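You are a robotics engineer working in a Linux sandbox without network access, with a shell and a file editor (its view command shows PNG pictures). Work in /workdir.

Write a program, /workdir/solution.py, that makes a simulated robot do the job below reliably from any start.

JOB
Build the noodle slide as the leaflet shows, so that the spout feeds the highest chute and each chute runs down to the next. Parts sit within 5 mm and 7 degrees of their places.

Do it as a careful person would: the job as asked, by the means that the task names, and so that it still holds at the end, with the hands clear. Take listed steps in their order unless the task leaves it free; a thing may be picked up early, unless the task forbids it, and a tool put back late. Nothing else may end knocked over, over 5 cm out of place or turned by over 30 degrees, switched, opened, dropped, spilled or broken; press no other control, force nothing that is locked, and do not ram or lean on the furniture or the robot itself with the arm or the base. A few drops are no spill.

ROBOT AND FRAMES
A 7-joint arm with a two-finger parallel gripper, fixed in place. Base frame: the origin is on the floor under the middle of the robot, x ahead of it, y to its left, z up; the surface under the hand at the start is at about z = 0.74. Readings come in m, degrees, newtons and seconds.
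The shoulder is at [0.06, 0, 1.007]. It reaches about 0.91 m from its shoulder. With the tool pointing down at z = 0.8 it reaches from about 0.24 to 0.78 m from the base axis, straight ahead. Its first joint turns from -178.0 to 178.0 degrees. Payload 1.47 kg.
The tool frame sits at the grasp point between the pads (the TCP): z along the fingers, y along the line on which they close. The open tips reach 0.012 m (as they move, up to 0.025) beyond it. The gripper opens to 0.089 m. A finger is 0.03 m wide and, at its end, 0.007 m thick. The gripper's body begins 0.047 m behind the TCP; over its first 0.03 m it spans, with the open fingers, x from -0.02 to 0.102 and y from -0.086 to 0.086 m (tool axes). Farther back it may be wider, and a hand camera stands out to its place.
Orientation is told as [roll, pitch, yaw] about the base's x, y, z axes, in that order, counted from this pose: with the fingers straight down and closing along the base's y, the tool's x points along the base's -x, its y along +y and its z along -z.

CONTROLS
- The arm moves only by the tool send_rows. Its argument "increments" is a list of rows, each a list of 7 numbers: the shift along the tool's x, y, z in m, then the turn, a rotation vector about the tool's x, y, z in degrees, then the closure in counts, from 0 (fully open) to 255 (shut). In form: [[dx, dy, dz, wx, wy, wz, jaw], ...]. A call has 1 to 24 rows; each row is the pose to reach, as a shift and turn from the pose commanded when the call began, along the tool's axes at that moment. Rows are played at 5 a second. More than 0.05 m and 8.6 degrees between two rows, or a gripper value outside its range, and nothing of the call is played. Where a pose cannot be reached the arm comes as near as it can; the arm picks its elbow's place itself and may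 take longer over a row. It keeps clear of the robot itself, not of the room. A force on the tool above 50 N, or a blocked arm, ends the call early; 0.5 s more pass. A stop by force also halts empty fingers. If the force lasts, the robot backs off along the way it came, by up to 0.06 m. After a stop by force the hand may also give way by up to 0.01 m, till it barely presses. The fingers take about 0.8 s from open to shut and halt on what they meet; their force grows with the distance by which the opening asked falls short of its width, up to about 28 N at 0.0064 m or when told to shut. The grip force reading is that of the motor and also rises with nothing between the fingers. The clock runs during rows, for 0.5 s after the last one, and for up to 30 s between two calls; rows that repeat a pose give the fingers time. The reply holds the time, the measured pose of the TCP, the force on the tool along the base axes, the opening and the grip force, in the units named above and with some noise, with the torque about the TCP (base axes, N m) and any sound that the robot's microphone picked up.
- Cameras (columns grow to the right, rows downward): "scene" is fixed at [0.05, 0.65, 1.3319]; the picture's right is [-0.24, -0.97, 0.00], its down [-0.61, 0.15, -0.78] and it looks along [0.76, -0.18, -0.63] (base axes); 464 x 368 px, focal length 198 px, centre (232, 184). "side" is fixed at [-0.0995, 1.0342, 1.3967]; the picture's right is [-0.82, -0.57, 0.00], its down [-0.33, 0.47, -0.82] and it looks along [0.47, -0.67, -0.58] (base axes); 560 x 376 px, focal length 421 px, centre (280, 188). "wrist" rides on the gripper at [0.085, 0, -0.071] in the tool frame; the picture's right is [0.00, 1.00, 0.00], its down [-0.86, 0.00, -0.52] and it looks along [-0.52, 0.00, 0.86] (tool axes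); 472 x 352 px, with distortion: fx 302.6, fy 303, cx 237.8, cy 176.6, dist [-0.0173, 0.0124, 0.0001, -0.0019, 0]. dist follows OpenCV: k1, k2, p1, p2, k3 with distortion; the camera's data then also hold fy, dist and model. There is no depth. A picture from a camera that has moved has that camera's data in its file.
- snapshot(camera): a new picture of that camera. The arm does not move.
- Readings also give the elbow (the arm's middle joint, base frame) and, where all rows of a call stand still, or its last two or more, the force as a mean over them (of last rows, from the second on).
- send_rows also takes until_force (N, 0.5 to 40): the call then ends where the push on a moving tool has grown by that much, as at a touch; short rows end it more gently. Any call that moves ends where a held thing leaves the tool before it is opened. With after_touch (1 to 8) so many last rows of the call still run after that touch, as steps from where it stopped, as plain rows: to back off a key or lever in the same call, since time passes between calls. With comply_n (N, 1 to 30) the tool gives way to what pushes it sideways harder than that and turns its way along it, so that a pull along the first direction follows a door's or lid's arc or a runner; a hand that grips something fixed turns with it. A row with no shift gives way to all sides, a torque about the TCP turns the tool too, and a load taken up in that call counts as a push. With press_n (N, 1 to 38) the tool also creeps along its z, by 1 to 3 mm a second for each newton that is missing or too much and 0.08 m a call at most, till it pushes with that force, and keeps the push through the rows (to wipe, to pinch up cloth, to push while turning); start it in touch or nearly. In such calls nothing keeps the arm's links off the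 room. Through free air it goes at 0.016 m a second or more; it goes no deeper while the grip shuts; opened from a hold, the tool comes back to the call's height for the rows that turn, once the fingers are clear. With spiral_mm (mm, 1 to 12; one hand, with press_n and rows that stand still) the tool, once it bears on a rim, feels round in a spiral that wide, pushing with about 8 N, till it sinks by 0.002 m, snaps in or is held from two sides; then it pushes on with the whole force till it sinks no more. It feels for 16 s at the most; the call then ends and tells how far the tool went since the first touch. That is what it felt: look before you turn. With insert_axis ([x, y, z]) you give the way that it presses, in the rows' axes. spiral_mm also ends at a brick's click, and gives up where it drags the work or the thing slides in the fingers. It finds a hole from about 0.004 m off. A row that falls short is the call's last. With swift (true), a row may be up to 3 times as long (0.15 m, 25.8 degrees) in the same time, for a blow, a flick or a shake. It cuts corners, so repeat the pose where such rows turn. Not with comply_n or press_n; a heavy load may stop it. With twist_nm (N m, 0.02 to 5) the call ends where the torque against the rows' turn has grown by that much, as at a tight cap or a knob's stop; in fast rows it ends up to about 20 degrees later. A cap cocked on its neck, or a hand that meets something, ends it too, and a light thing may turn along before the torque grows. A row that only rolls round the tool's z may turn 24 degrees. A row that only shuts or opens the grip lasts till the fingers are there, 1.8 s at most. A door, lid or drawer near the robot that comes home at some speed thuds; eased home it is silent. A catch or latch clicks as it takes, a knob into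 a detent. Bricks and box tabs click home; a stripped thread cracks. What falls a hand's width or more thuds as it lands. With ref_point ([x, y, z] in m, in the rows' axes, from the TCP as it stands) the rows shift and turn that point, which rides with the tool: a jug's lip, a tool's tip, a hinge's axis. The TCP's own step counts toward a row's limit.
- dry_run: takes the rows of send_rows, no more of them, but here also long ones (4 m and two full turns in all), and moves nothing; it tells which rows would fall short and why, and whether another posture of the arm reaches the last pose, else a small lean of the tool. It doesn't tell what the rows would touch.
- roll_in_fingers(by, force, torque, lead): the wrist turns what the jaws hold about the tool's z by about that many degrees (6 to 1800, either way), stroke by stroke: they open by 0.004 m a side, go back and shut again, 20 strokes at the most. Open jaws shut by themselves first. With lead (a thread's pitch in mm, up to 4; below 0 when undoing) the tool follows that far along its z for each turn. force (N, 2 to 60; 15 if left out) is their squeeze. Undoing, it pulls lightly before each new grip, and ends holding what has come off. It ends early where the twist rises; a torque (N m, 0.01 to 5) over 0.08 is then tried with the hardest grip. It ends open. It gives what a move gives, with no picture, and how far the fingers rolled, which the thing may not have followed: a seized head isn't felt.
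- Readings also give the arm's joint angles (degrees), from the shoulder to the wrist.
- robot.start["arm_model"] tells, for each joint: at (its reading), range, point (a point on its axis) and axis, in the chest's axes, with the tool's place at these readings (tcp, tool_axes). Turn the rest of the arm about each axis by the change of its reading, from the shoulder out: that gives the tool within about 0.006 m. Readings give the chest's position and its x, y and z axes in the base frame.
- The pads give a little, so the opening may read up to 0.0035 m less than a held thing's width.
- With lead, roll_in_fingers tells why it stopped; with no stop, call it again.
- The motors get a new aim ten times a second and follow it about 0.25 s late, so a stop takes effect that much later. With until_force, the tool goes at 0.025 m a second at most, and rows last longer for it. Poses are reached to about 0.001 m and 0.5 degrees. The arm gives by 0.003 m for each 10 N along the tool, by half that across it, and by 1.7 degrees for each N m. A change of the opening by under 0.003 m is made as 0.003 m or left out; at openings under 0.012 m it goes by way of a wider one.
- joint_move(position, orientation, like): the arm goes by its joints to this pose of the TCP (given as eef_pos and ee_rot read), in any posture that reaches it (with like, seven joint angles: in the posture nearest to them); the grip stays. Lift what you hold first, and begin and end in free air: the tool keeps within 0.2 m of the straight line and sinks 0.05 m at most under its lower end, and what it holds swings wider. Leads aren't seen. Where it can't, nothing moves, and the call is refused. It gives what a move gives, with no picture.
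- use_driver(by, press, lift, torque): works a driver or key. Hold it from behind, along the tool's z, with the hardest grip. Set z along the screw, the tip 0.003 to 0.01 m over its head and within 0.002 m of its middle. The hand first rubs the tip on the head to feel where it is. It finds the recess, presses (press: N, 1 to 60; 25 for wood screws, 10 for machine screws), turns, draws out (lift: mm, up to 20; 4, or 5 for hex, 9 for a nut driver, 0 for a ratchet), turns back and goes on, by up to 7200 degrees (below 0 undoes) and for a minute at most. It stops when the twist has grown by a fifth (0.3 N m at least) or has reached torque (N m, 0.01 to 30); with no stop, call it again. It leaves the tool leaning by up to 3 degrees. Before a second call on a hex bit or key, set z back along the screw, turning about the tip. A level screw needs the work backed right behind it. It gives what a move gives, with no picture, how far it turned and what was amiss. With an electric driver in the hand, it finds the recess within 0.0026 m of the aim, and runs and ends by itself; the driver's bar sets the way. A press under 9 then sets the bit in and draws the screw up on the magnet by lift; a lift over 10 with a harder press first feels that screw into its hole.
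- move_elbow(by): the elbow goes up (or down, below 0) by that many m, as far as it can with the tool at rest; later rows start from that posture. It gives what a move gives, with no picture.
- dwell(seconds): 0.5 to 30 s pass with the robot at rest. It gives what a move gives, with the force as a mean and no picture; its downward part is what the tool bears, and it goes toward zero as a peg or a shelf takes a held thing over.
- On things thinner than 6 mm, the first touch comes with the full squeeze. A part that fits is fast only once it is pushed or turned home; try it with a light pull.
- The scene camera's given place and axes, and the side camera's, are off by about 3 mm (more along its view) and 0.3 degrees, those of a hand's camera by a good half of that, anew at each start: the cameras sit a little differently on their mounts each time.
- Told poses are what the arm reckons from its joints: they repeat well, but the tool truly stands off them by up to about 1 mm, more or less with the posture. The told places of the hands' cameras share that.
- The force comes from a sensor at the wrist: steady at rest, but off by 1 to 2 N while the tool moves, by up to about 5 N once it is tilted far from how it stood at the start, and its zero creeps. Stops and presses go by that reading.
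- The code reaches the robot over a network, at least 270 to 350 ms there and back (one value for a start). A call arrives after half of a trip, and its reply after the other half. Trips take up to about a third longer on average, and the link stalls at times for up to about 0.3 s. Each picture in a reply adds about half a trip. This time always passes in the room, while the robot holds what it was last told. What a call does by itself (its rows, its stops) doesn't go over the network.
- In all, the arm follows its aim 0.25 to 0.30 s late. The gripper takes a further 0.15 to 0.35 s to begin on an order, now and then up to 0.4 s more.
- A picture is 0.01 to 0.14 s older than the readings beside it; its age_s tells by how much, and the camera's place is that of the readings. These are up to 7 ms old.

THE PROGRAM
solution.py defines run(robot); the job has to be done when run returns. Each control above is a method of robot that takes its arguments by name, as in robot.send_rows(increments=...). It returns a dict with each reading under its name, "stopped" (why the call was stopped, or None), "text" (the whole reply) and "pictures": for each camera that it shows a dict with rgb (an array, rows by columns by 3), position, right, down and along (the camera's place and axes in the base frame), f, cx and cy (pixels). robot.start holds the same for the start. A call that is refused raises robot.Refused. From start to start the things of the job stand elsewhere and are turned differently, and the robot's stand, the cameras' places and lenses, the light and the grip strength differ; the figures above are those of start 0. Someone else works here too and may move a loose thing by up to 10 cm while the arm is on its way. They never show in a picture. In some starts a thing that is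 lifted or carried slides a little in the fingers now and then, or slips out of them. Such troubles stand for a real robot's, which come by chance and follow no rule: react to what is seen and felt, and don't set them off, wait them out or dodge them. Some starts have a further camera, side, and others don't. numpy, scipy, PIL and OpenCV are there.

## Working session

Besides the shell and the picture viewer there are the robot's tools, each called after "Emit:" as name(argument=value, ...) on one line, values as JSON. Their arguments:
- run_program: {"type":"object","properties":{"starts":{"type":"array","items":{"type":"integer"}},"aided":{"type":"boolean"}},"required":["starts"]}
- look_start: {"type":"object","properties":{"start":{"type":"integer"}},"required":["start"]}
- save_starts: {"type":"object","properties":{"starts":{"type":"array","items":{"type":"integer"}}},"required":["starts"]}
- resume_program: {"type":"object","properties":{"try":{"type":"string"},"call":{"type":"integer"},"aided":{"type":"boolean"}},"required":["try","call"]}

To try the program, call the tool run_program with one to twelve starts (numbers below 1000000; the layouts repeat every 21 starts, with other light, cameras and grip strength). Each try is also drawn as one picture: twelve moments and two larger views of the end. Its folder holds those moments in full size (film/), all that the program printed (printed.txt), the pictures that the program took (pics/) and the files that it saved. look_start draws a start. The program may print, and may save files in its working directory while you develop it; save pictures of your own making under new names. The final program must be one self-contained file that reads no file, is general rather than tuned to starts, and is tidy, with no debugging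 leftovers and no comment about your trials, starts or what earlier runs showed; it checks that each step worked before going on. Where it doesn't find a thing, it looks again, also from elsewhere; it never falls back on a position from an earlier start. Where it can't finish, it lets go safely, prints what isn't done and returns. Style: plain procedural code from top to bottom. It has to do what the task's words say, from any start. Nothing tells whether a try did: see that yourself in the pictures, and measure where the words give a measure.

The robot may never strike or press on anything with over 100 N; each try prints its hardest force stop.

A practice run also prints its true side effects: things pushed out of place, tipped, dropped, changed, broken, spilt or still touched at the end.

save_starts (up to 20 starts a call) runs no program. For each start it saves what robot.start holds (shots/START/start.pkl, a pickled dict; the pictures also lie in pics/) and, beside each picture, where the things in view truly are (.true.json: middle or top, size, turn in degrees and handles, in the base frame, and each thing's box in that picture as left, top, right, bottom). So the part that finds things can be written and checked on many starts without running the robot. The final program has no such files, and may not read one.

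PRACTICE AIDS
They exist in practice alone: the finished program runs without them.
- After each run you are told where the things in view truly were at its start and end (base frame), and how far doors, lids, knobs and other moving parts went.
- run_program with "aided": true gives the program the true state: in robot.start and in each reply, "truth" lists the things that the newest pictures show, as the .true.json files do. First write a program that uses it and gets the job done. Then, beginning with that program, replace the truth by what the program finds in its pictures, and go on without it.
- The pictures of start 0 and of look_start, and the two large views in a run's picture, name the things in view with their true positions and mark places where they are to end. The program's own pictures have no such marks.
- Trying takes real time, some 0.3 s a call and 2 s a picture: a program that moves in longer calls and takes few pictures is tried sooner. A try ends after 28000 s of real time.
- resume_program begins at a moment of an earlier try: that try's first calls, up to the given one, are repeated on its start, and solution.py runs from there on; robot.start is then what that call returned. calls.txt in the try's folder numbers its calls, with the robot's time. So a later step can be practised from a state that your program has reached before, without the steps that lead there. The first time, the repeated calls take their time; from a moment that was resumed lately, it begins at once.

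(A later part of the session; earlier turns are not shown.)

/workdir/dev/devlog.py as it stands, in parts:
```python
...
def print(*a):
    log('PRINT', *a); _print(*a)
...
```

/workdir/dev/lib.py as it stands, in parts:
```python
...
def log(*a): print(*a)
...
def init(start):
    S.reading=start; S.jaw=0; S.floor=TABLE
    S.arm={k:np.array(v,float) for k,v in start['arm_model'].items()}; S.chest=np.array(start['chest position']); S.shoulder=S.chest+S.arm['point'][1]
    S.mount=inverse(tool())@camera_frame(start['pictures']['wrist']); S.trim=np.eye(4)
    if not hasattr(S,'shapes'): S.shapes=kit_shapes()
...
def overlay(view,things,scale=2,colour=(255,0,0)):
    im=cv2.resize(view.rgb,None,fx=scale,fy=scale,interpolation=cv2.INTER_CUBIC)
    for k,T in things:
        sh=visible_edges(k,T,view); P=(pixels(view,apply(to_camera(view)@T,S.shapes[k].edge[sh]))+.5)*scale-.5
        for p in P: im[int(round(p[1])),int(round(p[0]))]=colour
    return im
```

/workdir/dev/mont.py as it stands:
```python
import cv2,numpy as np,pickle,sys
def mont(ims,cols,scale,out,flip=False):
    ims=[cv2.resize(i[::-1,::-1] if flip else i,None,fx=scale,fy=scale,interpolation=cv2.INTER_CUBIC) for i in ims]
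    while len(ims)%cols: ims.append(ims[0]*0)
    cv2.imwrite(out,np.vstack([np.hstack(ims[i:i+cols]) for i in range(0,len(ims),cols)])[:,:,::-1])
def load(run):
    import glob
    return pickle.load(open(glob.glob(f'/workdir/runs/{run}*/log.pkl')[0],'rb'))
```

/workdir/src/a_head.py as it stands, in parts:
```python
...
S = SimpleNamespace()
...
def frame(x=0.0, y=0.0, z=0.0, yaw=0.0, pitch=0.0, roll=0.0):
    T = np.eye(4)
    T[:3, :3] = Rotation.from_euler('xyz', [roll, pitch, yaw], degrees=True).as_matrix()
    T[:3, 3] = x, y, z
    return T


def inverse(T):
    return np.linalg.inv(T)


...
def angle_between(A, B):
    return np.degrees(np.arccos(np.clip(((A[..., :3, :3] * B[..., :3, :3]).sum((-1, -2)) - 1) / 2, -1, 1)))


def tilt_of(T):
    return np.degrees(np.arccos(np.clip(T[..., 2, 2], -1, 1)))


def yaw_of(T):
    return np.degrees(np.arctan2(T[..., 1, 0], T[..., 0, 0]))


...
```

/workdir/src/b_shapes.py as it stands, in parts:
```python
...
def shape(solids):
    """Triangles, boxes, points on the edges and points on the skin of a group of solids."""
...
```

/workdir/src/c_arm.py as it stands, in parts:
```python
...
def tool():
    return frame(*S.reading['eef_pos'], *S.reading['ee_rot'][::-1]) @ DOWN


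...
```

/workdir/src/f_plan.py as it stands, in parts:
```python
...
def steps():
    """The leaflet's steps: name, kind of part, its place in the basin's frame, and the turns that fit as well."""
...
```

```bash
cd /workdir; cat runs/014_start10/trace.txt | grep -v " line $" | grep -v " line$" | cut -c1-120
```

```text
  10 basin score 0.87 1144
  52 basin score 0.69 3625
  52 note spout False err [0, -1, 0] yaw 0 tilt 0/0
  52 note chute False err [0, -2, 0] yaw 0 tilt 0/0
  52 note chute False err [1, -2, 0] yaw 0 tilt 0/0
  52 note short post False err [1, 0, 0] yaw -3 tilt 0/0
  52 note chute False err [1, -2, 0] yaw 0 tilt 0/0
  52 note medium post False err [1, -1, 0] yaw 2 tilt 0/0
  52 note pump False err [0, -1, 0] yaw -0 tilt 0/0
  52 note riser False err [0, -1, 0] yaw 7 tilt 0/0
  52 note tall post False err [1, -1, 0] yaw 0 tilt 0/0
  52 note strainer False err [1, 0, 0] yaw 13 tilt 0/0
  52 survey
  52 == strainer seat price 0.7 grip 0.0
  66 near 0.71 err [3, 0, 1] yaw 9 tilt 0/0
  73 held 0.60 w 52.4/51.9 err [4, -1, -1] yaw 10 tilt 0/0
  79 hand 0.58 slid 0.7 err [4, 0, 0] yaw 10 tilt 0/0
  79 basin score 0.73 494
  79 basin [1.6 0.5] 0.1
  84 gap -1.7 [0.0, 0.3, 1.0]
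  89 put 0.72 err [2, 0, 2] yaw 12 tilt 0/0
  89 note strainer True err [2, 0, 2] yaw 12 tilt 0/0
  89 == pump seat price 4.7 grip 4.2
  99 near 0.77 err [0, 0, 0] yaw 0 tilt 0/0
 105 held 0.86 w 14.1/14.0 err [0, 0, 1] yaw -0 tilt 0/0
 113 hand 0.83 slid 1.8 err [0, -1, 2] yaw 0 tilt 0/0
 113 basin score 0.74 449
 113 basin [-2.4 -1.1] -0.2
 119 line stopped in row 6: the force on the tool changed by as much as was asked; the commanded pose now lies on the ro
 119 gap 0.7 [-0.1, -0.1, 0.2]
 125 put 0.77 err [1, -1, 2] yaw -0 tilt 0/0
 125 note pump True err [1, -1, 2] yaw -0 tilt 0/0
 125 == short post seat price 0.9 grip 0.0
 134 near 0.66 err [0, -1, 0] yaw -1 tilt 0/0
 141 held 0.66 w 30.4/31.8 err [-1, -1, 1] yaw -1 tilt 0/0
 148 hand 0.63 slid 0.9 err [0, -1, 1] yaw -0 tilt 0/0
 148 basin score 0.62 414
 148 basin [0.3 0.1] 0.2
 151 line stopped in row 5: the force on the tool changed by as much as was asked; the commanded pose now lies on the ro
 151 gap 13.3 [-0.8, 0.0, 1.0]
 156 line stopped in row 4: the force on the tool changed by as much as was asked; the commanded pose now lies on the ro
 156 gap 13.2 [-0.6, -0.3, 0.3]
 160 line stopped in row 4: the force on the tool changed by as much as was asked; the commanded pose now lies on the ro
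 160 gap 13.5 [-0.6, 0.1, 0.2]
 164 hand 0.63 slid 0.8 err [0, -2, 1] yaw -1 tilt 0/0
 164 basin score 0.65 408
 164 basin [-0.2 -0.1] 0.0
 168 line stopped in row 4: the force on the tool changed by as much as was asked; the commanded pose now lies on the ro
 168 gap 12.9 [-0.2, 0.2, 0.4]
 172 line stopped in row 4: the force on the tool changed by as much as was asked; the commanded pose now lies on the ro
 172 gap 13.1 [-0.4, -0.1, 0.5]
 177 line stopped in row 7: the force on the tool changed by as much as was asked; the commanded pose now lies on the ro
 177 gap -0.2 [0.1, 1.4, 0.9]
 183 put 0.67 err [0, -1, 2] yaw 1 tilt 1/0
 183 note short post True err [0, -1, 2] yaw 1 tilt 1/0
 183 == medium post seat price 0.2 grip 0.0
 189 near 0.63 err [2, -1, 0] yaw -1 tilt 0/0
 195 held 0.65 w 30.4/31.8 err [2, -2, 1] yaw -1 tilt 0/0
 202 hand 0.64 slid 1.0 err [3, 0, 1] yaw -2 tilt 0/1
 202 basin score 0.78 292
 202 basin [2.2 1.1] -0.1
 207 line stopped in row 7: the force on the tool changed by as much as was asked; the commanded pose now lies on the ro
 207 gap 0.4 [0.0, 0.4, 0.5]
 213 put 0.73 err [2, 0, 3] yaw -1 tilt 0/0
 213 note medium post True err [2, 0, 3] yaw -1 tilt 0/0
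 213 == tall post seat price 0.1 grip 0.0
 222 near 0.63 err [0, 1, 1] yaw 1 tilt 0/0
 228 held 0.69 w 30.8/31.8 err [1, 0, 2] yaw 0 tilt 0/0
 235 hand 0.68 slid 0.5 err [0, 0, 2] yaw 1 tilt 0/0
 235 basin score 0.74 367
 235 basin [-2.2  0.6] 0.1
 239 line stopped in row 7: the force on the tool changed by as much as was asked; the commanded pose now lies on the ro
 239 gap 0.9 [0.7, 0.1, 0.5]
 245 put 0.74 err [0, 0, 2] yaw 1 tilt 0/0
 245 note tall post True err [0, 0, 2] yaw 1 tilt 0/0
 245 == chute on the short post seat price 1.4 grip 0.2
 254 near 0.78 err [2, -2, 1] yaw 0 tilt 0/0
 262 held 0.76 w 40.1/39.9 err [2, -3, 2] yaw -0 tilt 0/0
 271 hand 0.57 slid 6.2 err [-1, 3, -1] yaw -0 tilt 2/0
 271 basin score 0.81 275
 271 basin [ 0.5 -0. ] -0.0
 275 hand 0.61 slid 1.4 err [0, 3, -1] yaw -1 tilt 1/2
 275 basin score 0.84 294
 275 basin [0.2 0.2] 0.0
 282 gap -2.2 [-0.3, -0.1, 0.8]
 288 put 0.76 err [0, 1, 1] yaw -0 tilt 0/0
 288 note chute True err [0, 1, 1] yaw -0 tilt 0/0
 288 == chute on the medium post seat price 0.5 grip 0.0
 294 near 0.76 err [1, -2, 0] yaw -0 tilt 0/0
 301 held 0.78 w 39.5/39.9 err [2, -3, 1] yaw 0 tilt 0/0
 309 hand 0.80 slid 2.8 err [-1, -1, 1] yaw 0 tilt 0/0
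 309 basin score 0.75 268
 309 basin [-0.6 -1.1] -0.1
 316 line stopped in row 8: the force on the tool changed by as much as was asked; the commanded pose now lies on the ro
 316 gap 1.2 [0.0, -0.4, 0.2]
 322 put 0.81 err [-1, -1, 1] yaw 0 tilt 0/0
 322 note chute True err [-1, -1, 1] yaw 0 tilt 0/0
 322 == chute on the tall post seat price 1.4 grip 0.7
 329 near 0.81 err [1, -3, 0] yaw 0 tilt 0/0
 336 held 0.85 w 40.1/39.9 err [1, -3, 1] yaw -0 tilt 0/0
 343 hand 0.89 slid 0.7 err [2, -3, 1] yaw -0 tilt 0/0
 343 basin score 0.74 248
 343 basin [ 0.4 -0.6] 0.1
 348 gap 0.6 [-0.5, -0.8, 3.9]
 354 put 0.83 err [2, -3, 0] yaw -0 tilt 0/0
 354 note chute True err [2, -3, 0] yaw -0 tilt 0/0
 354 == riser seat price 3.7 grip 0.2
 361 near 0.69 err [0, -1, 0] yaw -0 tilt 0/0
 368 held 0.75 w 21.7/22.0 err [0, -1, 1] yaw -1 tilt 1/1
 371 no route [ 35.  42.   1.  61.   6.  70. -45.] [  7.9  -4.1   2.4 135.4  -2.8  38.9  13.9]
 371 PRINT no way to put down the riser
 373 hand 0.74 slid 21.2 err [1, -1, 3] yaw 1 tilt 0/0
 376 hand 0.73 slid 2.0 err [1, -2, 2] yaw -0 tilt 1/1
 380 line stopped in row 5: the force on the tool changed by as much as was asked; the commanded pose now lies on the ro
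 380 gap 1.6 [0.3, -0.3, 0.2]
 386 put 0.67 err [0, -1, 0] yaw -1 tilt 0/0
 386 note riser False err [0, -1, 0] yaw -1 tilt 0/0
 408 basin score 0.79 1420
 408 check strainer 0.78
 408 note strainer True err [1, 0, 2] yaw 10 tilt 1/0
 408 check pump 0.64
 408 note pump True err [1, -1, 2] yaw 0 tilt 1/0
 408 check short post 0.53
 408 note short post False err [0, -1, 1] yaw 44 tilt 1/0
 408 check medium post 0.49
 408 note medium post False err [1, -1, 1] yaw 42 tilt 0/0
 408 check tall post 0.51
 408 note tall post False err [1, 0, 1] yaw -44 tilt 0/0
 408 check chute 0.76
 408 note chute True err [0, 0, 1] yaw 0 tilt 1/0
 408 check chute 0.77
 408 note chute True err [1, 0, 2] yaw -0 tilt 1/0
 408 check chute 0.75
 408 note chute True err [1, -2, 0] yaw 0 tilt 2/0
 408 check riser 0.68
 408 note riser False err [1, -1, 0] yaw -1 tilt 0/0
 408 check spout 0.82
 408 note spout False err [1, -1, 1] yaw -0 tilt 0/0
 408 stock
 408 PRINT no way to take the short post
 459 basin score 0.57 2509
 459 check strainer 0.77
 459 note strainer True err [1, -1, 2] yaw 9 tilt 1/0
 459 check pump 0.68
 459 note pump True err [1, -1, 2] yaw 0 tilt 1/0
 459 check short post 0.53
 459 note short post True err [1, -1, 1] yaw -1 tilt 1/0
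 459 check medium post 0.5
 459 note medium post True err [1, 0, 2] yaw -6 tilt 0/0
 459 check tall post 0.49
 459 note tall post True err [0, 0, 1] yaw 2 tilt 0/0
 459 check chute 0.77
 459 note chute True err [-1, 0, 1] yaw 0 tilt 0/0
 459 check chute 0.83
 459 note chute True err [1, 0, 1] yaw -0 tilt 0/0
 459 check chute 0.75
 459 note chute True err [1, -2, 1] yaw -0 tilt 0/0
 459 check riser 0.75
 459 note riser False err [1, 0, 1] yaw -9 tilt 0/0
 459 check spout 0.86
 459 note spout False err [1, -1, 1] yaw -0 tilt 0/0
 459 stock
 459 == riser seat price 3.8 grip 0.2
 467 near 0.65 err [2, -2, 1] yaw 1 tilt 0/0
 474 held 0.75 w 21.7/21.9 err [1, -1, 1] yaw 1 tilt 0/0
 476 no route [ 35.  41.   1.  61.   6.  70. -45.] [  4.8  -0.7  -0.4 129.4  12.8  49.5 -83.6]
 476 PRINT no way to put down the riser
 479 hand 0.72 slid 0.2 err [1, -1, 1] yaw 1 tilt 0/0
 483 line stopped in row 5: the force on the tool changed by as much as was asked; the commanded pose now lies on the ro
 483 gap 1.4 [0.2, -0.2, -0.3]
 490 put 0.65 err [1, -2, 0] yaw 2 tilt 0/0
 490 note riser False err [1, -2, 0] yaw 2 tilt 0/0
 513 basin score 0.81 1395
 513 check strainer 0.76
 513 note strainer True err [2, 0, 2] yaw 11 tilt 3/0
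 513 check pump 0.7
 513 note pump True err [1, 0, 3] yaw 1 tilt 2/0
 513 check short post 0.38
 513 note short post None
 513 check medium post 0.51
 513 note medium post False err [1, 0, 1] yaw 43 tilt 0/0
 513 check tall post 0.55
 513 note tall post False err [1, 0, 1] yaw 44 tilt 0/0
 513 check chute 0.78
 513 note chute True err [0, 0, 1] yaw 0 tilt 1/0
 513 check chute 0.82
 513 note chute True err [1, 0, 1] yaw -0 tilt 1/0
 513 check chute 0.82
 513 note chute True err [1, -2, 2] yaw -0 tilt 1/0
 513 check riser 0.68
 513 note riser False err [1, -1, 0] yaw 3 tilt 0/0
 513 check spout 0.84
 513 note spout False err [1, -1, 1] yaw -0 tilt 0/0
 513 note short post False err [1, -2, -13] yaw -0 tilt 4/0
 513 stock
 513 PRINT no way to take the short post
 563 basin score 0.59 2498
 563 check strainer 0.77
 563 note strainer True err [0, -1, 2] yaw 9 tilt 1/0
 563 check pump 0.7
 563 note pump True err [1, -1, 2] yaw -0 tilt 1/0
 563 check short post 0.43
 563 note short post None
 563 check medium post 0.51
 563 note medium post True err [1, 0, 2] yaw -1 tilt 0/0
 563 check tall post 0.5
 563 note tall post True err [0, 0, 1] yaw -2 tilt 0/0
 563 check chute 0.73
 563 note chute True err [-1, 0, 1] yaw 0 tilt 0/0
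 563 check chute 0.83
 563 note chute True err [1, 0, 2] yaw -0 tilt 0/0
 563 check chute 0.75
 563 note chute True err [1, -2, 2] yaw -0 tilt 1/0
 563 check riser 0.72
 563 note riser False err [1, 0, 0] yaw -3 tilt 0/0
 563 check spout 0.86
 563 note spout False err [1, -1, 1] yaw -0 tilt 0/0
 563 note short post False err [416, -53, -26] yaw -37 tilt 90/0
 563 stock
 563 PRINT no way to take the short post
 563 PRINT not done: short post, riser, spout
 563 end
```

```bash
cd /workdir; cat >> dev/lib.py <<'E'
def fat(d):
    v=SimpleNamespace(**d); v.size=v.rgb.shape[1::-1]; v.image=cv2.GaussianBlur(v.rgb.astype(np.float32),(0,0),.7)
    v.fingers=np.unpackbits(d['fingers'])[:v.size[0]*v.size[1]].reshape(v.size[::-1])>0; return v
def trace(run):
    start,L=pickle.load(open(glob.glob(f'/workdir/runs/{run}*/log.pkl')[0],'rb')); init(start); S.steps=steps(); return L
def restore(e):
    S.reading=e['reading']; S.basin=e['basin']; S.trim=e['trim']; S.cast=e['cast']; S.area=e['area']; S.held=None
    S.parts=[SimpleNamespace(kind=k,T=T,place=p) for k,T,p in e['parts']]
    if e['held']:
        S.held=min([p for p in S.parts if p.kind==e['held'][0] and p.place is None and p.T is not None],key=lambda p:0); S.held.in_hand=e['held'][1]
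def rv(T): return np.r_[T[:3,3]*1e3,Rotation.from_matrix(T[:3,:3]).as_rotvec(degrees=True)].round(1)
E
cat > dev/t12.py <<'E'
from lib import *
L=trace('014')
print(rv(L[-1]['trim']),L[-1]['basin'][:3,3])
ims=[]
for e in L:
    restore(e); w=e['txt'].split()
    if w[1] in('held','hand') and e['view'] and float(w[0])<380:
        print(e['txt'][:28],e['kind'],rv(inverse(tool())@e['T']@frame(roll=180))[:3],'bias',rv(e['more']['bias']) if w[1]=='held' else '', 'yaw %.1f tilt %.1f'%(yaw_of(inverse(tool())@e['T']),tilt_of(inverse(tool())@e['T'])))
        if w[0] in ('141','148','262','271','368','373'): ims.append(overlay(fat(e['view']),[(e['kind'],e['T'])]+[('basin',S.basin)]*(w[1]=='hand')))
    if w[1]=='gap':
        T=tool()@e['held'][1]; st=[s for s in S.steps if s.kind==e['held'][0]]; pl=min([p for s in st for p in s.places],key=lambda p:np.linalg.norm((S.basin@p-T)[:3,3])+angle_between(S.basin@p,T)/1e3)
        off=inverse(S.basin@pl)@T; print('   ',e['txt'][:14],'off',rv(off),'tool frame',(tool()[:3,:3].T@(T[:3,3]-(S.basin@pl)[:3,3])*1e3).round(1))
mont(ims,3,.62,'/workdir/v/m.png')
E
cd dev; python t12.py
```

```text
[ 1.2  1.7  0.4  0.1 -0.   0.1] [0.5474 0.3246 0.7404]
  73 held 0.60 w 52.4/51.9 e strainer [-1.1  0.4 42.1] bias [-0.   0.   0.   0.1  0.2 -0.2] yaw -102.2 tilt 179.9
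  79 hand 0.58 slid 0.7 err  strainer [-1.1 -0.1 42.4] bias  yaw -102.0 tilt 179.8
      84 gap -1.7  off [ 0.4  0.7 -1.7 -0.1 -0.   0.1] tool frame [-0.7 -0.3  1.7]
 105 held 0.86 w 14.1/14.0 e pump [-0.3  0.1 66.8] bias [ 0.1  0.1 -0.3  0.1 -0.4 -0.1] yaw 0.4 tilt 179.9
 113 hand 0.83 slid 1.8 err  pump [-0.1  1.8 66.4] bias  yaw 0.4 tilt 179.5
     119 gap 0.7 [ off [0.3 0.6 0.7 0.1 0.3 0.2] tool frame [ 0.3 -0.6 -0.7]
 141 held 0.66 w 30.4/31.8 e short post [-0.6  1.5 43.9] bias [-0.  -1.4  0.  -1.3 -0.1 -0.4] yaw 101.7 tilt 179.9
 148 hand 0.63 slid 0.9 err  short post [-1.   1.2 43.3] bias  yaw 101.9 tilt 179.7
     151 gap 13.3  off [-0.5  0.2 13.3 -0.2  0.   0. ] tool frame [  0.3  -0.4 -13.3]
     156 gap 13.2  off [-0.7 -0.1 13.2  0.  -0.   5. ] tool frame [  0.2  -0.6 -13.2]
     160 gap 13.5  off [ 0.2 -0.2 13.5 -0.2  0.1 -4.8] tool frame [ -0.2   0.2 -13.5]
 164 hand 0.63 slid 0.8 err  short post [-0.8  1.5 43.9] bias  yaw 101.8 tilt 179.6
     168 gap 12.9  off [ 1.1  0.7 12.9  0.   0.  -0.1] tool frame [  0.5   1.3 -12.8]
     172 gap 13.1  off [-2.4  0.9 13.1  0.   0.  -0.1] tool frame [  1.4  -2.1 -13.1]
     177 gap -0.2  off [ 0.1 -1.6 -0.2 -0.3  0.2  0.4] tool frame [-1.6 -0.2  0.2]
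 195 held 0.65 w 30.4/31.8 e medium post [ 0.5  1.2 86.1] bias [-0.   0.5  0.2  0.5 -0.  -0.4] yaw -123.9 tilt 179.9
 202 hand 0.64 slid 1.0 err  medium post [ 0.4  0.9 86.5] bias  yaw -122.9 tilt 179.8
     207 gap 0.4 [ off [-0.1 -0.1  0.4  0.  -0.1  0.1] tool frame [ 0.1  0.1 -0.4]
 228 held 0.69 w 30.8/31.8 e tall post [  1.4  -0.4 129.3] bias [-0.3 -0.1  0.4 -0.1  0.3  0.1] yaw 12.0 tilt 179.8
 235 hand 0.68 slid 0.5 err  tall post [  1.4  -0.1 129.6] bias  yaw 12.2 tilt 179.7
     239 gap 0.9 [ off [ 0.2 -0.   0.9 -0.3 -0.3  0.3] tool frame [ 0.2  0.1 -0.9]
 262 held 0.76 w 40.1/39.9 e chute [ 2.   1.9 51.2] bias [-0.1  0.2 -0.   0.3  0.1 -0. ] yaw -179.5 tilt 177.1
 271 hand 0.57 slid 6.2 err  chute [ 1.4 -0.2 55.1] bias  yaw -179.2 tilt 178.5
 275 hand 0.61 slid 1.4 err  chute [ 1.1 -1.  54.4] bias  yaw -179.4 tilt 178.2
     282 gap -2.2  off [ 2.2  0.9 -2.2 -0.1 -0.4  0.4] tool frame [-2.1  0.9  2.3]
 301 held 0.78 w 39.5/39.9 e chute [-5.2  2.1 51.3] bias [-0. -0.  0.  0.  0. -0.] yaw 179.9 tilt 172.9
 309 hand 0.80 slid 2.8 err  chute [-2.6  1.7 51.1] bias  yaw 179.9 tilt 172.8
     316 gap 1.2 [ off [-0.4 -0.3  1.2 -0.   0.1  0.1] tool frame [ 0.6 -0.3 -1.1]
 336 held 0.85 w 40.1/39.9 e chute [ 6.6  2.  55.3] bias [-0.1 -0.   0.   0.  -0.  -0. ] yaw 179.6 tilt 163.0
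 343 hand 0.89 slid 0.7 err  chute [ 6.1  2.3 55. ] bias  yaw 179.8 tilt 162.9
     348 gap 0.6 [ off [ 0.1  1.1  0.6 -0.1  0.5 -0.1] tool frame [ 0.   1.1 -0.6]
 368 held 0.75 w 21.7/22.0 e riser [-23.6   0.2 143.3] bias [ 0.1 -0.1  0.1 -0.1 -0.1 -0.2] yaw 79.3 tilt 170.0
 373 hand 0.74 slid 21.2 err riser [-25.2   0.4 164.3] bias  yaw 78.3 tilt 169.8
 376 hand 0.73 slid 2.0 err  riser [-25.4   0.8 166.1] bias  yaw 78.9 tilt 170.1
     380 gap 1.6 [ off [ 358.6 -101.8  -46.3    0.2    0.     0.3] tool frame [-38.7 371.4  40.8]
     483 gap 1.4 [ off [ 359.3 -102.1  -46.5    0.1   -0.     0. ] tool frame [-374.7  -30.4  -18.4]
```

View /workdir/v/m.png

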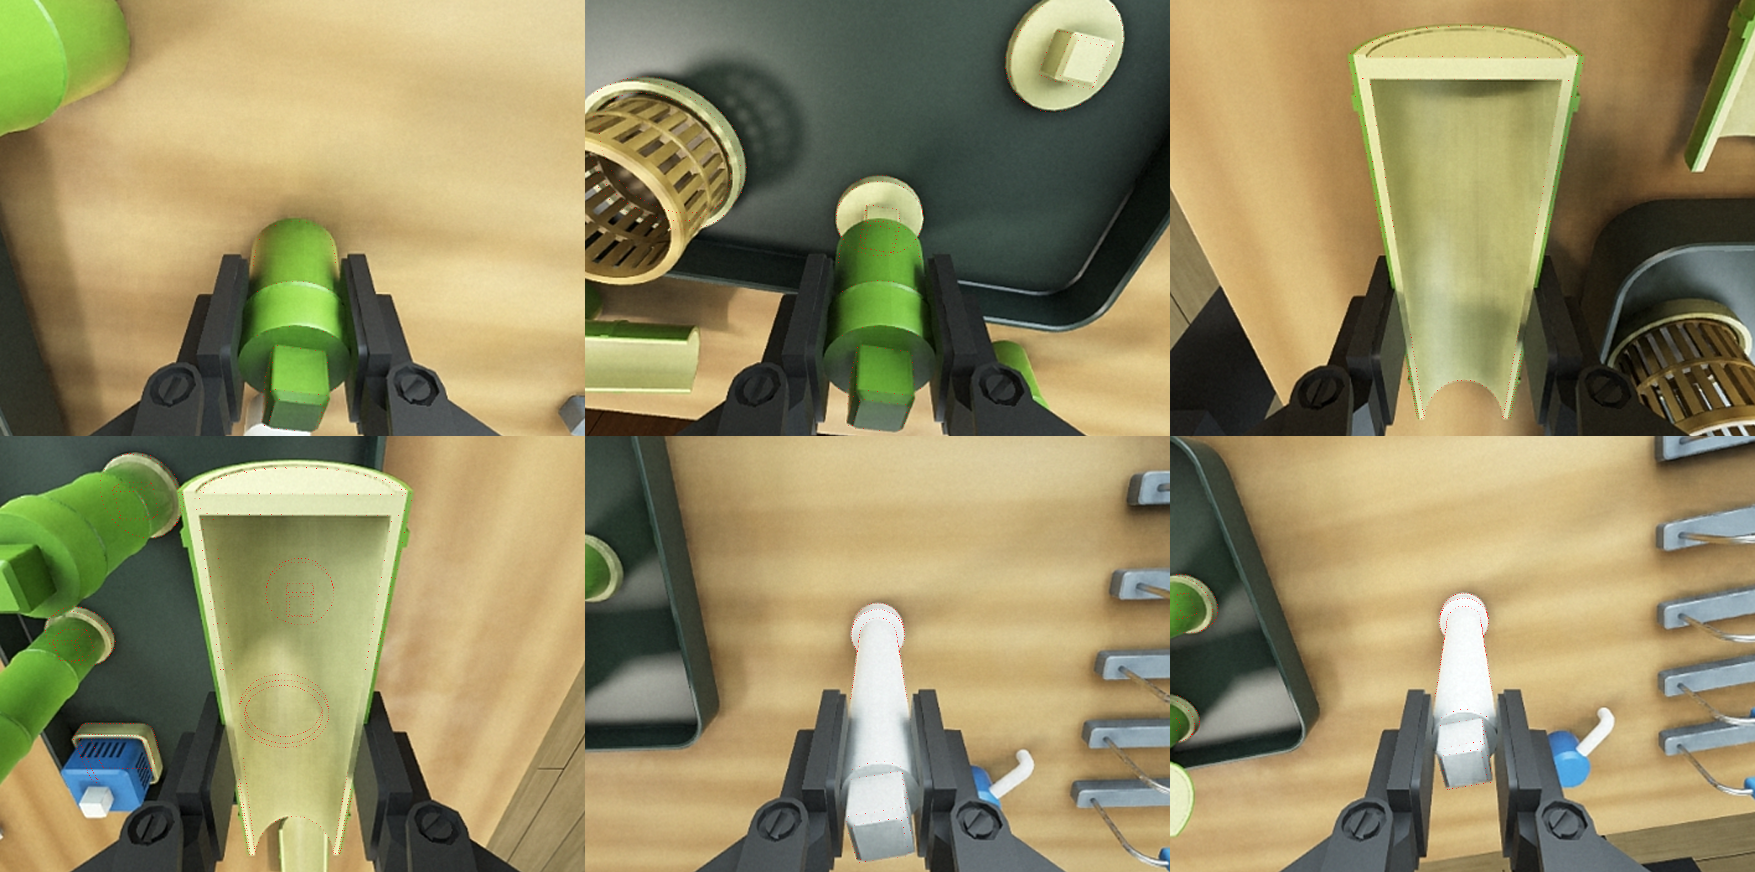

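```bash
cd /workdir && cat src/a_head.py src/b_shapes.py
```

```text
"""Builds the noodle slide: finds the parts with the hand camera, then seats them in the leaflet's order."""
import heapq
from itertools import cycle, islice
from types import SimpleNamespace

import cv2
import numpy as np
from scipy import ndimage
from scipy.spatial import cKDTree
from scipy.spatial.transform import Rotation

TABLE = 0.74
FULL_OPEN = 0.0887
DOWN = np.diag([-1.0, 1.0, -1.0, 1.0])
S = SimpleNamespace()


class Trouble(Exception):
    """Something did not go as planned; the robot takes stock before it goes on."""


# ---------------------------------------------------------------- frames

def frame(x=0.0, y=0.0, z=0.0, yaw=0.0, pitch=0.0, roll=0.0):
    T = np.eye(4)
    T[:3, :3] = Rotation.from_euler('xyz', [roll, pitch, yaw], degrees=True).as_matrix()
    T[:3, 3] = x, y, z
    return T


def inverse(T):
    return np.linalg.inv(T)


def apply(T, points):
    return points @ np.swapaxes(T[..., :3, :3], -1, -2) + (T[:3, 3] if T.ndim == 2 else T[..., None, :3, 3])


def shifted(T, by):
    T = T.copy()
    T[..., :3, 3] += by
    return T


def angle_between(A, B):
    return np.degrees(np.arccos(np.clip(((A[..., :3, :3] * B[..., :3, :3]).sum((-1, -2)) - 1) / 2, -1, 1)))


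def tilt_of(T):
    return np.degrees(np.arccos(np.clip(T[..., 2, 2], -1, 1)))


def yaw_of(T):
    return np.degrees(np.arctan2(T[..., 1, 0], T[..., 0, 0]))


def unit(v):
    return v / (np.linalg.norm(v, axis=-1, keepdims=True) + 1e-12)


# ---------------------------------------------------------------- shapes of the kit (given in mm)

GREEN, PALE, BLUE, WHITE, WICKER, WOOD, DARK = range(7)
SHOULDERS = {'short post': 50, 'medium post': 93, 'tall post': 136, 'riser': 152, 'pump': 40}
PEGS = {'short post': (30, -69.5), 'medium post': (80, 8), 'tall post': (0, 63)}
RING, PUMP_FRAME, BASIN_FLOOR, PEG_FOOT = (-60, -59.5), (-101, 63), 7.5, 13.2


def circle(r, z, n=32):
    a = np.arange(n) * 2 * np.pi / n
    return np.c_[r * np.cos(a), r * np.sin(a), np.full(n, z)]


def oblong(half_x, half_y, r, z):
    a = np.radians(np.linspace(0, 90, 5 if r else 1) + 90 * np.arange(4)[:, None])
    sx, sy = np.array([[1, -1, -1, 1], [1, 1, -1, -1]])[..., None]
    return np.c_[(sx * (half_x - r) + r * np.cos(a)).ravel(), (sy * (half_y - r) + r * np.sin(a)).ravel(), np.full(a.size, z)]


def trough(r, x):
    a = np.linspace(0, np.pi, 14)
    return np.c_[np.full(14, x), -r * np.cos(a), -r * np.sin(a)]


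def loft(rings, colour, at=np.eye(4), hollow=False, creases=True):
    """A closed solid through rings of equal length; a hollow one joins its last ring to its first."""
    n, m = len(rings[0]), len(rings)
    faces = []
    for k in range(m if hollow else m - 1):
        for i in range(n):
            a, b, c, d = k * n + i, k * n + (i + 1) % n, (k + 1) % m * n + (i + 1) % n, (k + 1) % m * n + i
            faces += [(a, b, c), (a, c, d)]
    for i in range(0 if hollow else n // 2 - 1):
        for a, b, c in ((i, i + 1, n - 2 - i), (i, n - 2 - i, n - 1 - i)):
            faces += [(a, c, b), ((m - 1) * n + a, (m - 1) * n + b, (m - 1) * n + c)]
    return apply(at, np.vstack(rings)) / 1000, np.array(faces), colour, creases


def lathe(profile, colour, at=np.eye(4), hollow=False):
    return loft([circle(r, z) for r, z in profile], colour, at, hollow)


def peg(z, colour, at=np.eye(4)):
    return loft([oblong(7, 7, 0, z), oblong(7, 7, 0, z + 12.5), oblong(5.7, 5.7, 0, z + 14)], colour, at)


def shape(solids):
    """Triangles, boxes, points on the edges and points on the skin of a group of solids."""
    rng = np.random.default_rng(0)
    triangles, colours, edges = [], [], []
    for number, (vertices, faces, colour, creases) in enumerate(solids):
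        corners = vertices[faces]
        normals = unit(np.cross(corners[:, 1] - corners[:, 0], corners[:, 2] - corners[:, 0]) * 1e6)
        sides = {}
        for k, face in enumerate(faces):
            for i in range(3):
                sides.setdefault(tuple(sorted((face[i], face[i - 1]))), []).append(k)
        for (a, b), (k, m) in sides.items():
            along, bend = vertices[b] - vertices[a], normals[k] @ normals[m]
            n = max(1, round(np.linalg.norm(along) / 0.002)) * (bend < 0.9999)
            edges += [np.r_[vertices[a] + along * (i + 0.5) / n, unit(along), normals[k], normals[m], creases and bend < 0.85, number]
                      for i in range(n)]
        triangles.append(corners)
        colours += [colour] * len(faces)
    triangles, edges = np.vstack(triangles), np.array(edges)
    areas = np.cross(triangles[:, 1] - triangles[:, 0], triangles[:, 2] - triangles[:, 0]) / 2
    size = np.linalg.norm(areas, axis=1)
    pick = rng.choice(len(size), int(size.sum() / 0.004 ** 2), p=size / size.sum())
    return SimpleNamespace(triangles=triangles, colours=np.array(colours), edge=edges[:, :3], along=edges[:, 3:6],
                           normals=edges[:, 6:12].reshape(-1, 2, 3), crease=edges[:, 12] > 0, solid=edges[:, 13],
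                           skin=(triangles[pick] * rng.dirichlet([1, 1, 1], len(pick))[..., None]).sum(1),
                           outward=unit(areas[pick] * 1e6), paint=np.array(colours)[pick],
                           boxes=np.array([[v.min(0), v.max(0)] for v, _, _, _ in solids]))


def kit_shapes():
    """Each part stands on its origin with its socket along z; a part's peg is its first solid."""
    solids = {}
    for name in PEGS:
        top = SHOULDERS[name]
        nodes = [p for z in np.arange(34, top, 42.5) for p in ((15, z - 3), (16, z), (15, z + 3))]
        solids[name] = [peg(top, GREEN), lathe([(15, 0), *nodes, (15, top)], GREEN)]
    solids['riser'] = [peg(152, WHITE), lathe([(11, 17), (11, 152)], WHITE), lathe([(16, 0), (16, 17)], WHITE)]
    solids['pump'] = [peg(39.7, WHITE), loft([oblong(22, 22, 5, 0), oblong(22, 22, 5, 37.7), oblong(20, 20, 3, 39.7)], BLUE)]
    solids['strainer'] = [lathe([(22.8, 4), (25, 4), (25, 43.5), (26, 43.5), (26, 47.3), (22.8, 47.3)], WICKER, hollow=True),
                          lathe([(25, 0), (25, 4)], WICKER)]
    bend = [frame(39.5 + 6.3 * np.sin(np.radians(a)), 0, 18 + 6.3 * np.cos(np.radians(a)), pitch=90 + a) for a in range(0, 91, 18)]
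    pipe = [frame(15, 0, 24.3, pitch=90), *bend, frame(45.8, 0, 11.6, pitch=180)]
    solids['spout'] = [lathe([(16, 0), (16, 28), (13, 32)], BLUE), loft([apply(T, circle(4.5, 0, 16)) for T in pipe], WHITE)]
    slope = frame(z=42, pitch=7)
    solids['chute'] = [loft([np.vstack([trough(19.2, x), trough(17, x)[::-1]]) for x in (-70.8, 75.2)], PALE, slope),
                       loft([trough(19.2, x) for x in (-74.6, -70.8)], PALE, slope),
                       loft([np.vstack([trough(20, x), trough(19.2, x)[::-1]]) for x in (-74.6, 75.2)], GREEN, slope, creases=False),
                       lathe([(15.8, 0), (15.8, 22)], GREEN)]
    solids['basin'] = [lathe([(26.8, BASIN_FLOOR), (31.1, BASIN_FLOOR), (31.1, 14.4), (26.8, 14.4)], PALE, frame(*RING), True),
                       loft([oblong(w, w, r, z) for w, r, z in ((22.4, 2, BASIN_FLOOR), (26.4, 6, BASIN_FLOOR), (26.4, 6, 18.7), (22.4, 2, 18.7))],
                            PALE, frame(*PUMP_FRAME), True)]
    for place in PEGS.values():
        solids['basin'] += [peg(PEG_FOOT, PALE, frame(*place)), lathe([(19, BASIN_FLOOR), (19, PEG_FOOT)], PALE, frame(*place))]
    solids['basin wall'] = [loft([oblong(137 - d, 102 - d, 20 - d, z) for d, z in ((4, 7), (4, 0), (0, 0), (0, 30), (4, 30))], DARK, frame(y=-1.5), True),
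                            loft([oblong(133, 98, 16, z) for z in (0, 7)], DARK, frame(y=-1.5))]
    return {name: shape(group) for name, group in solids.items()}
```

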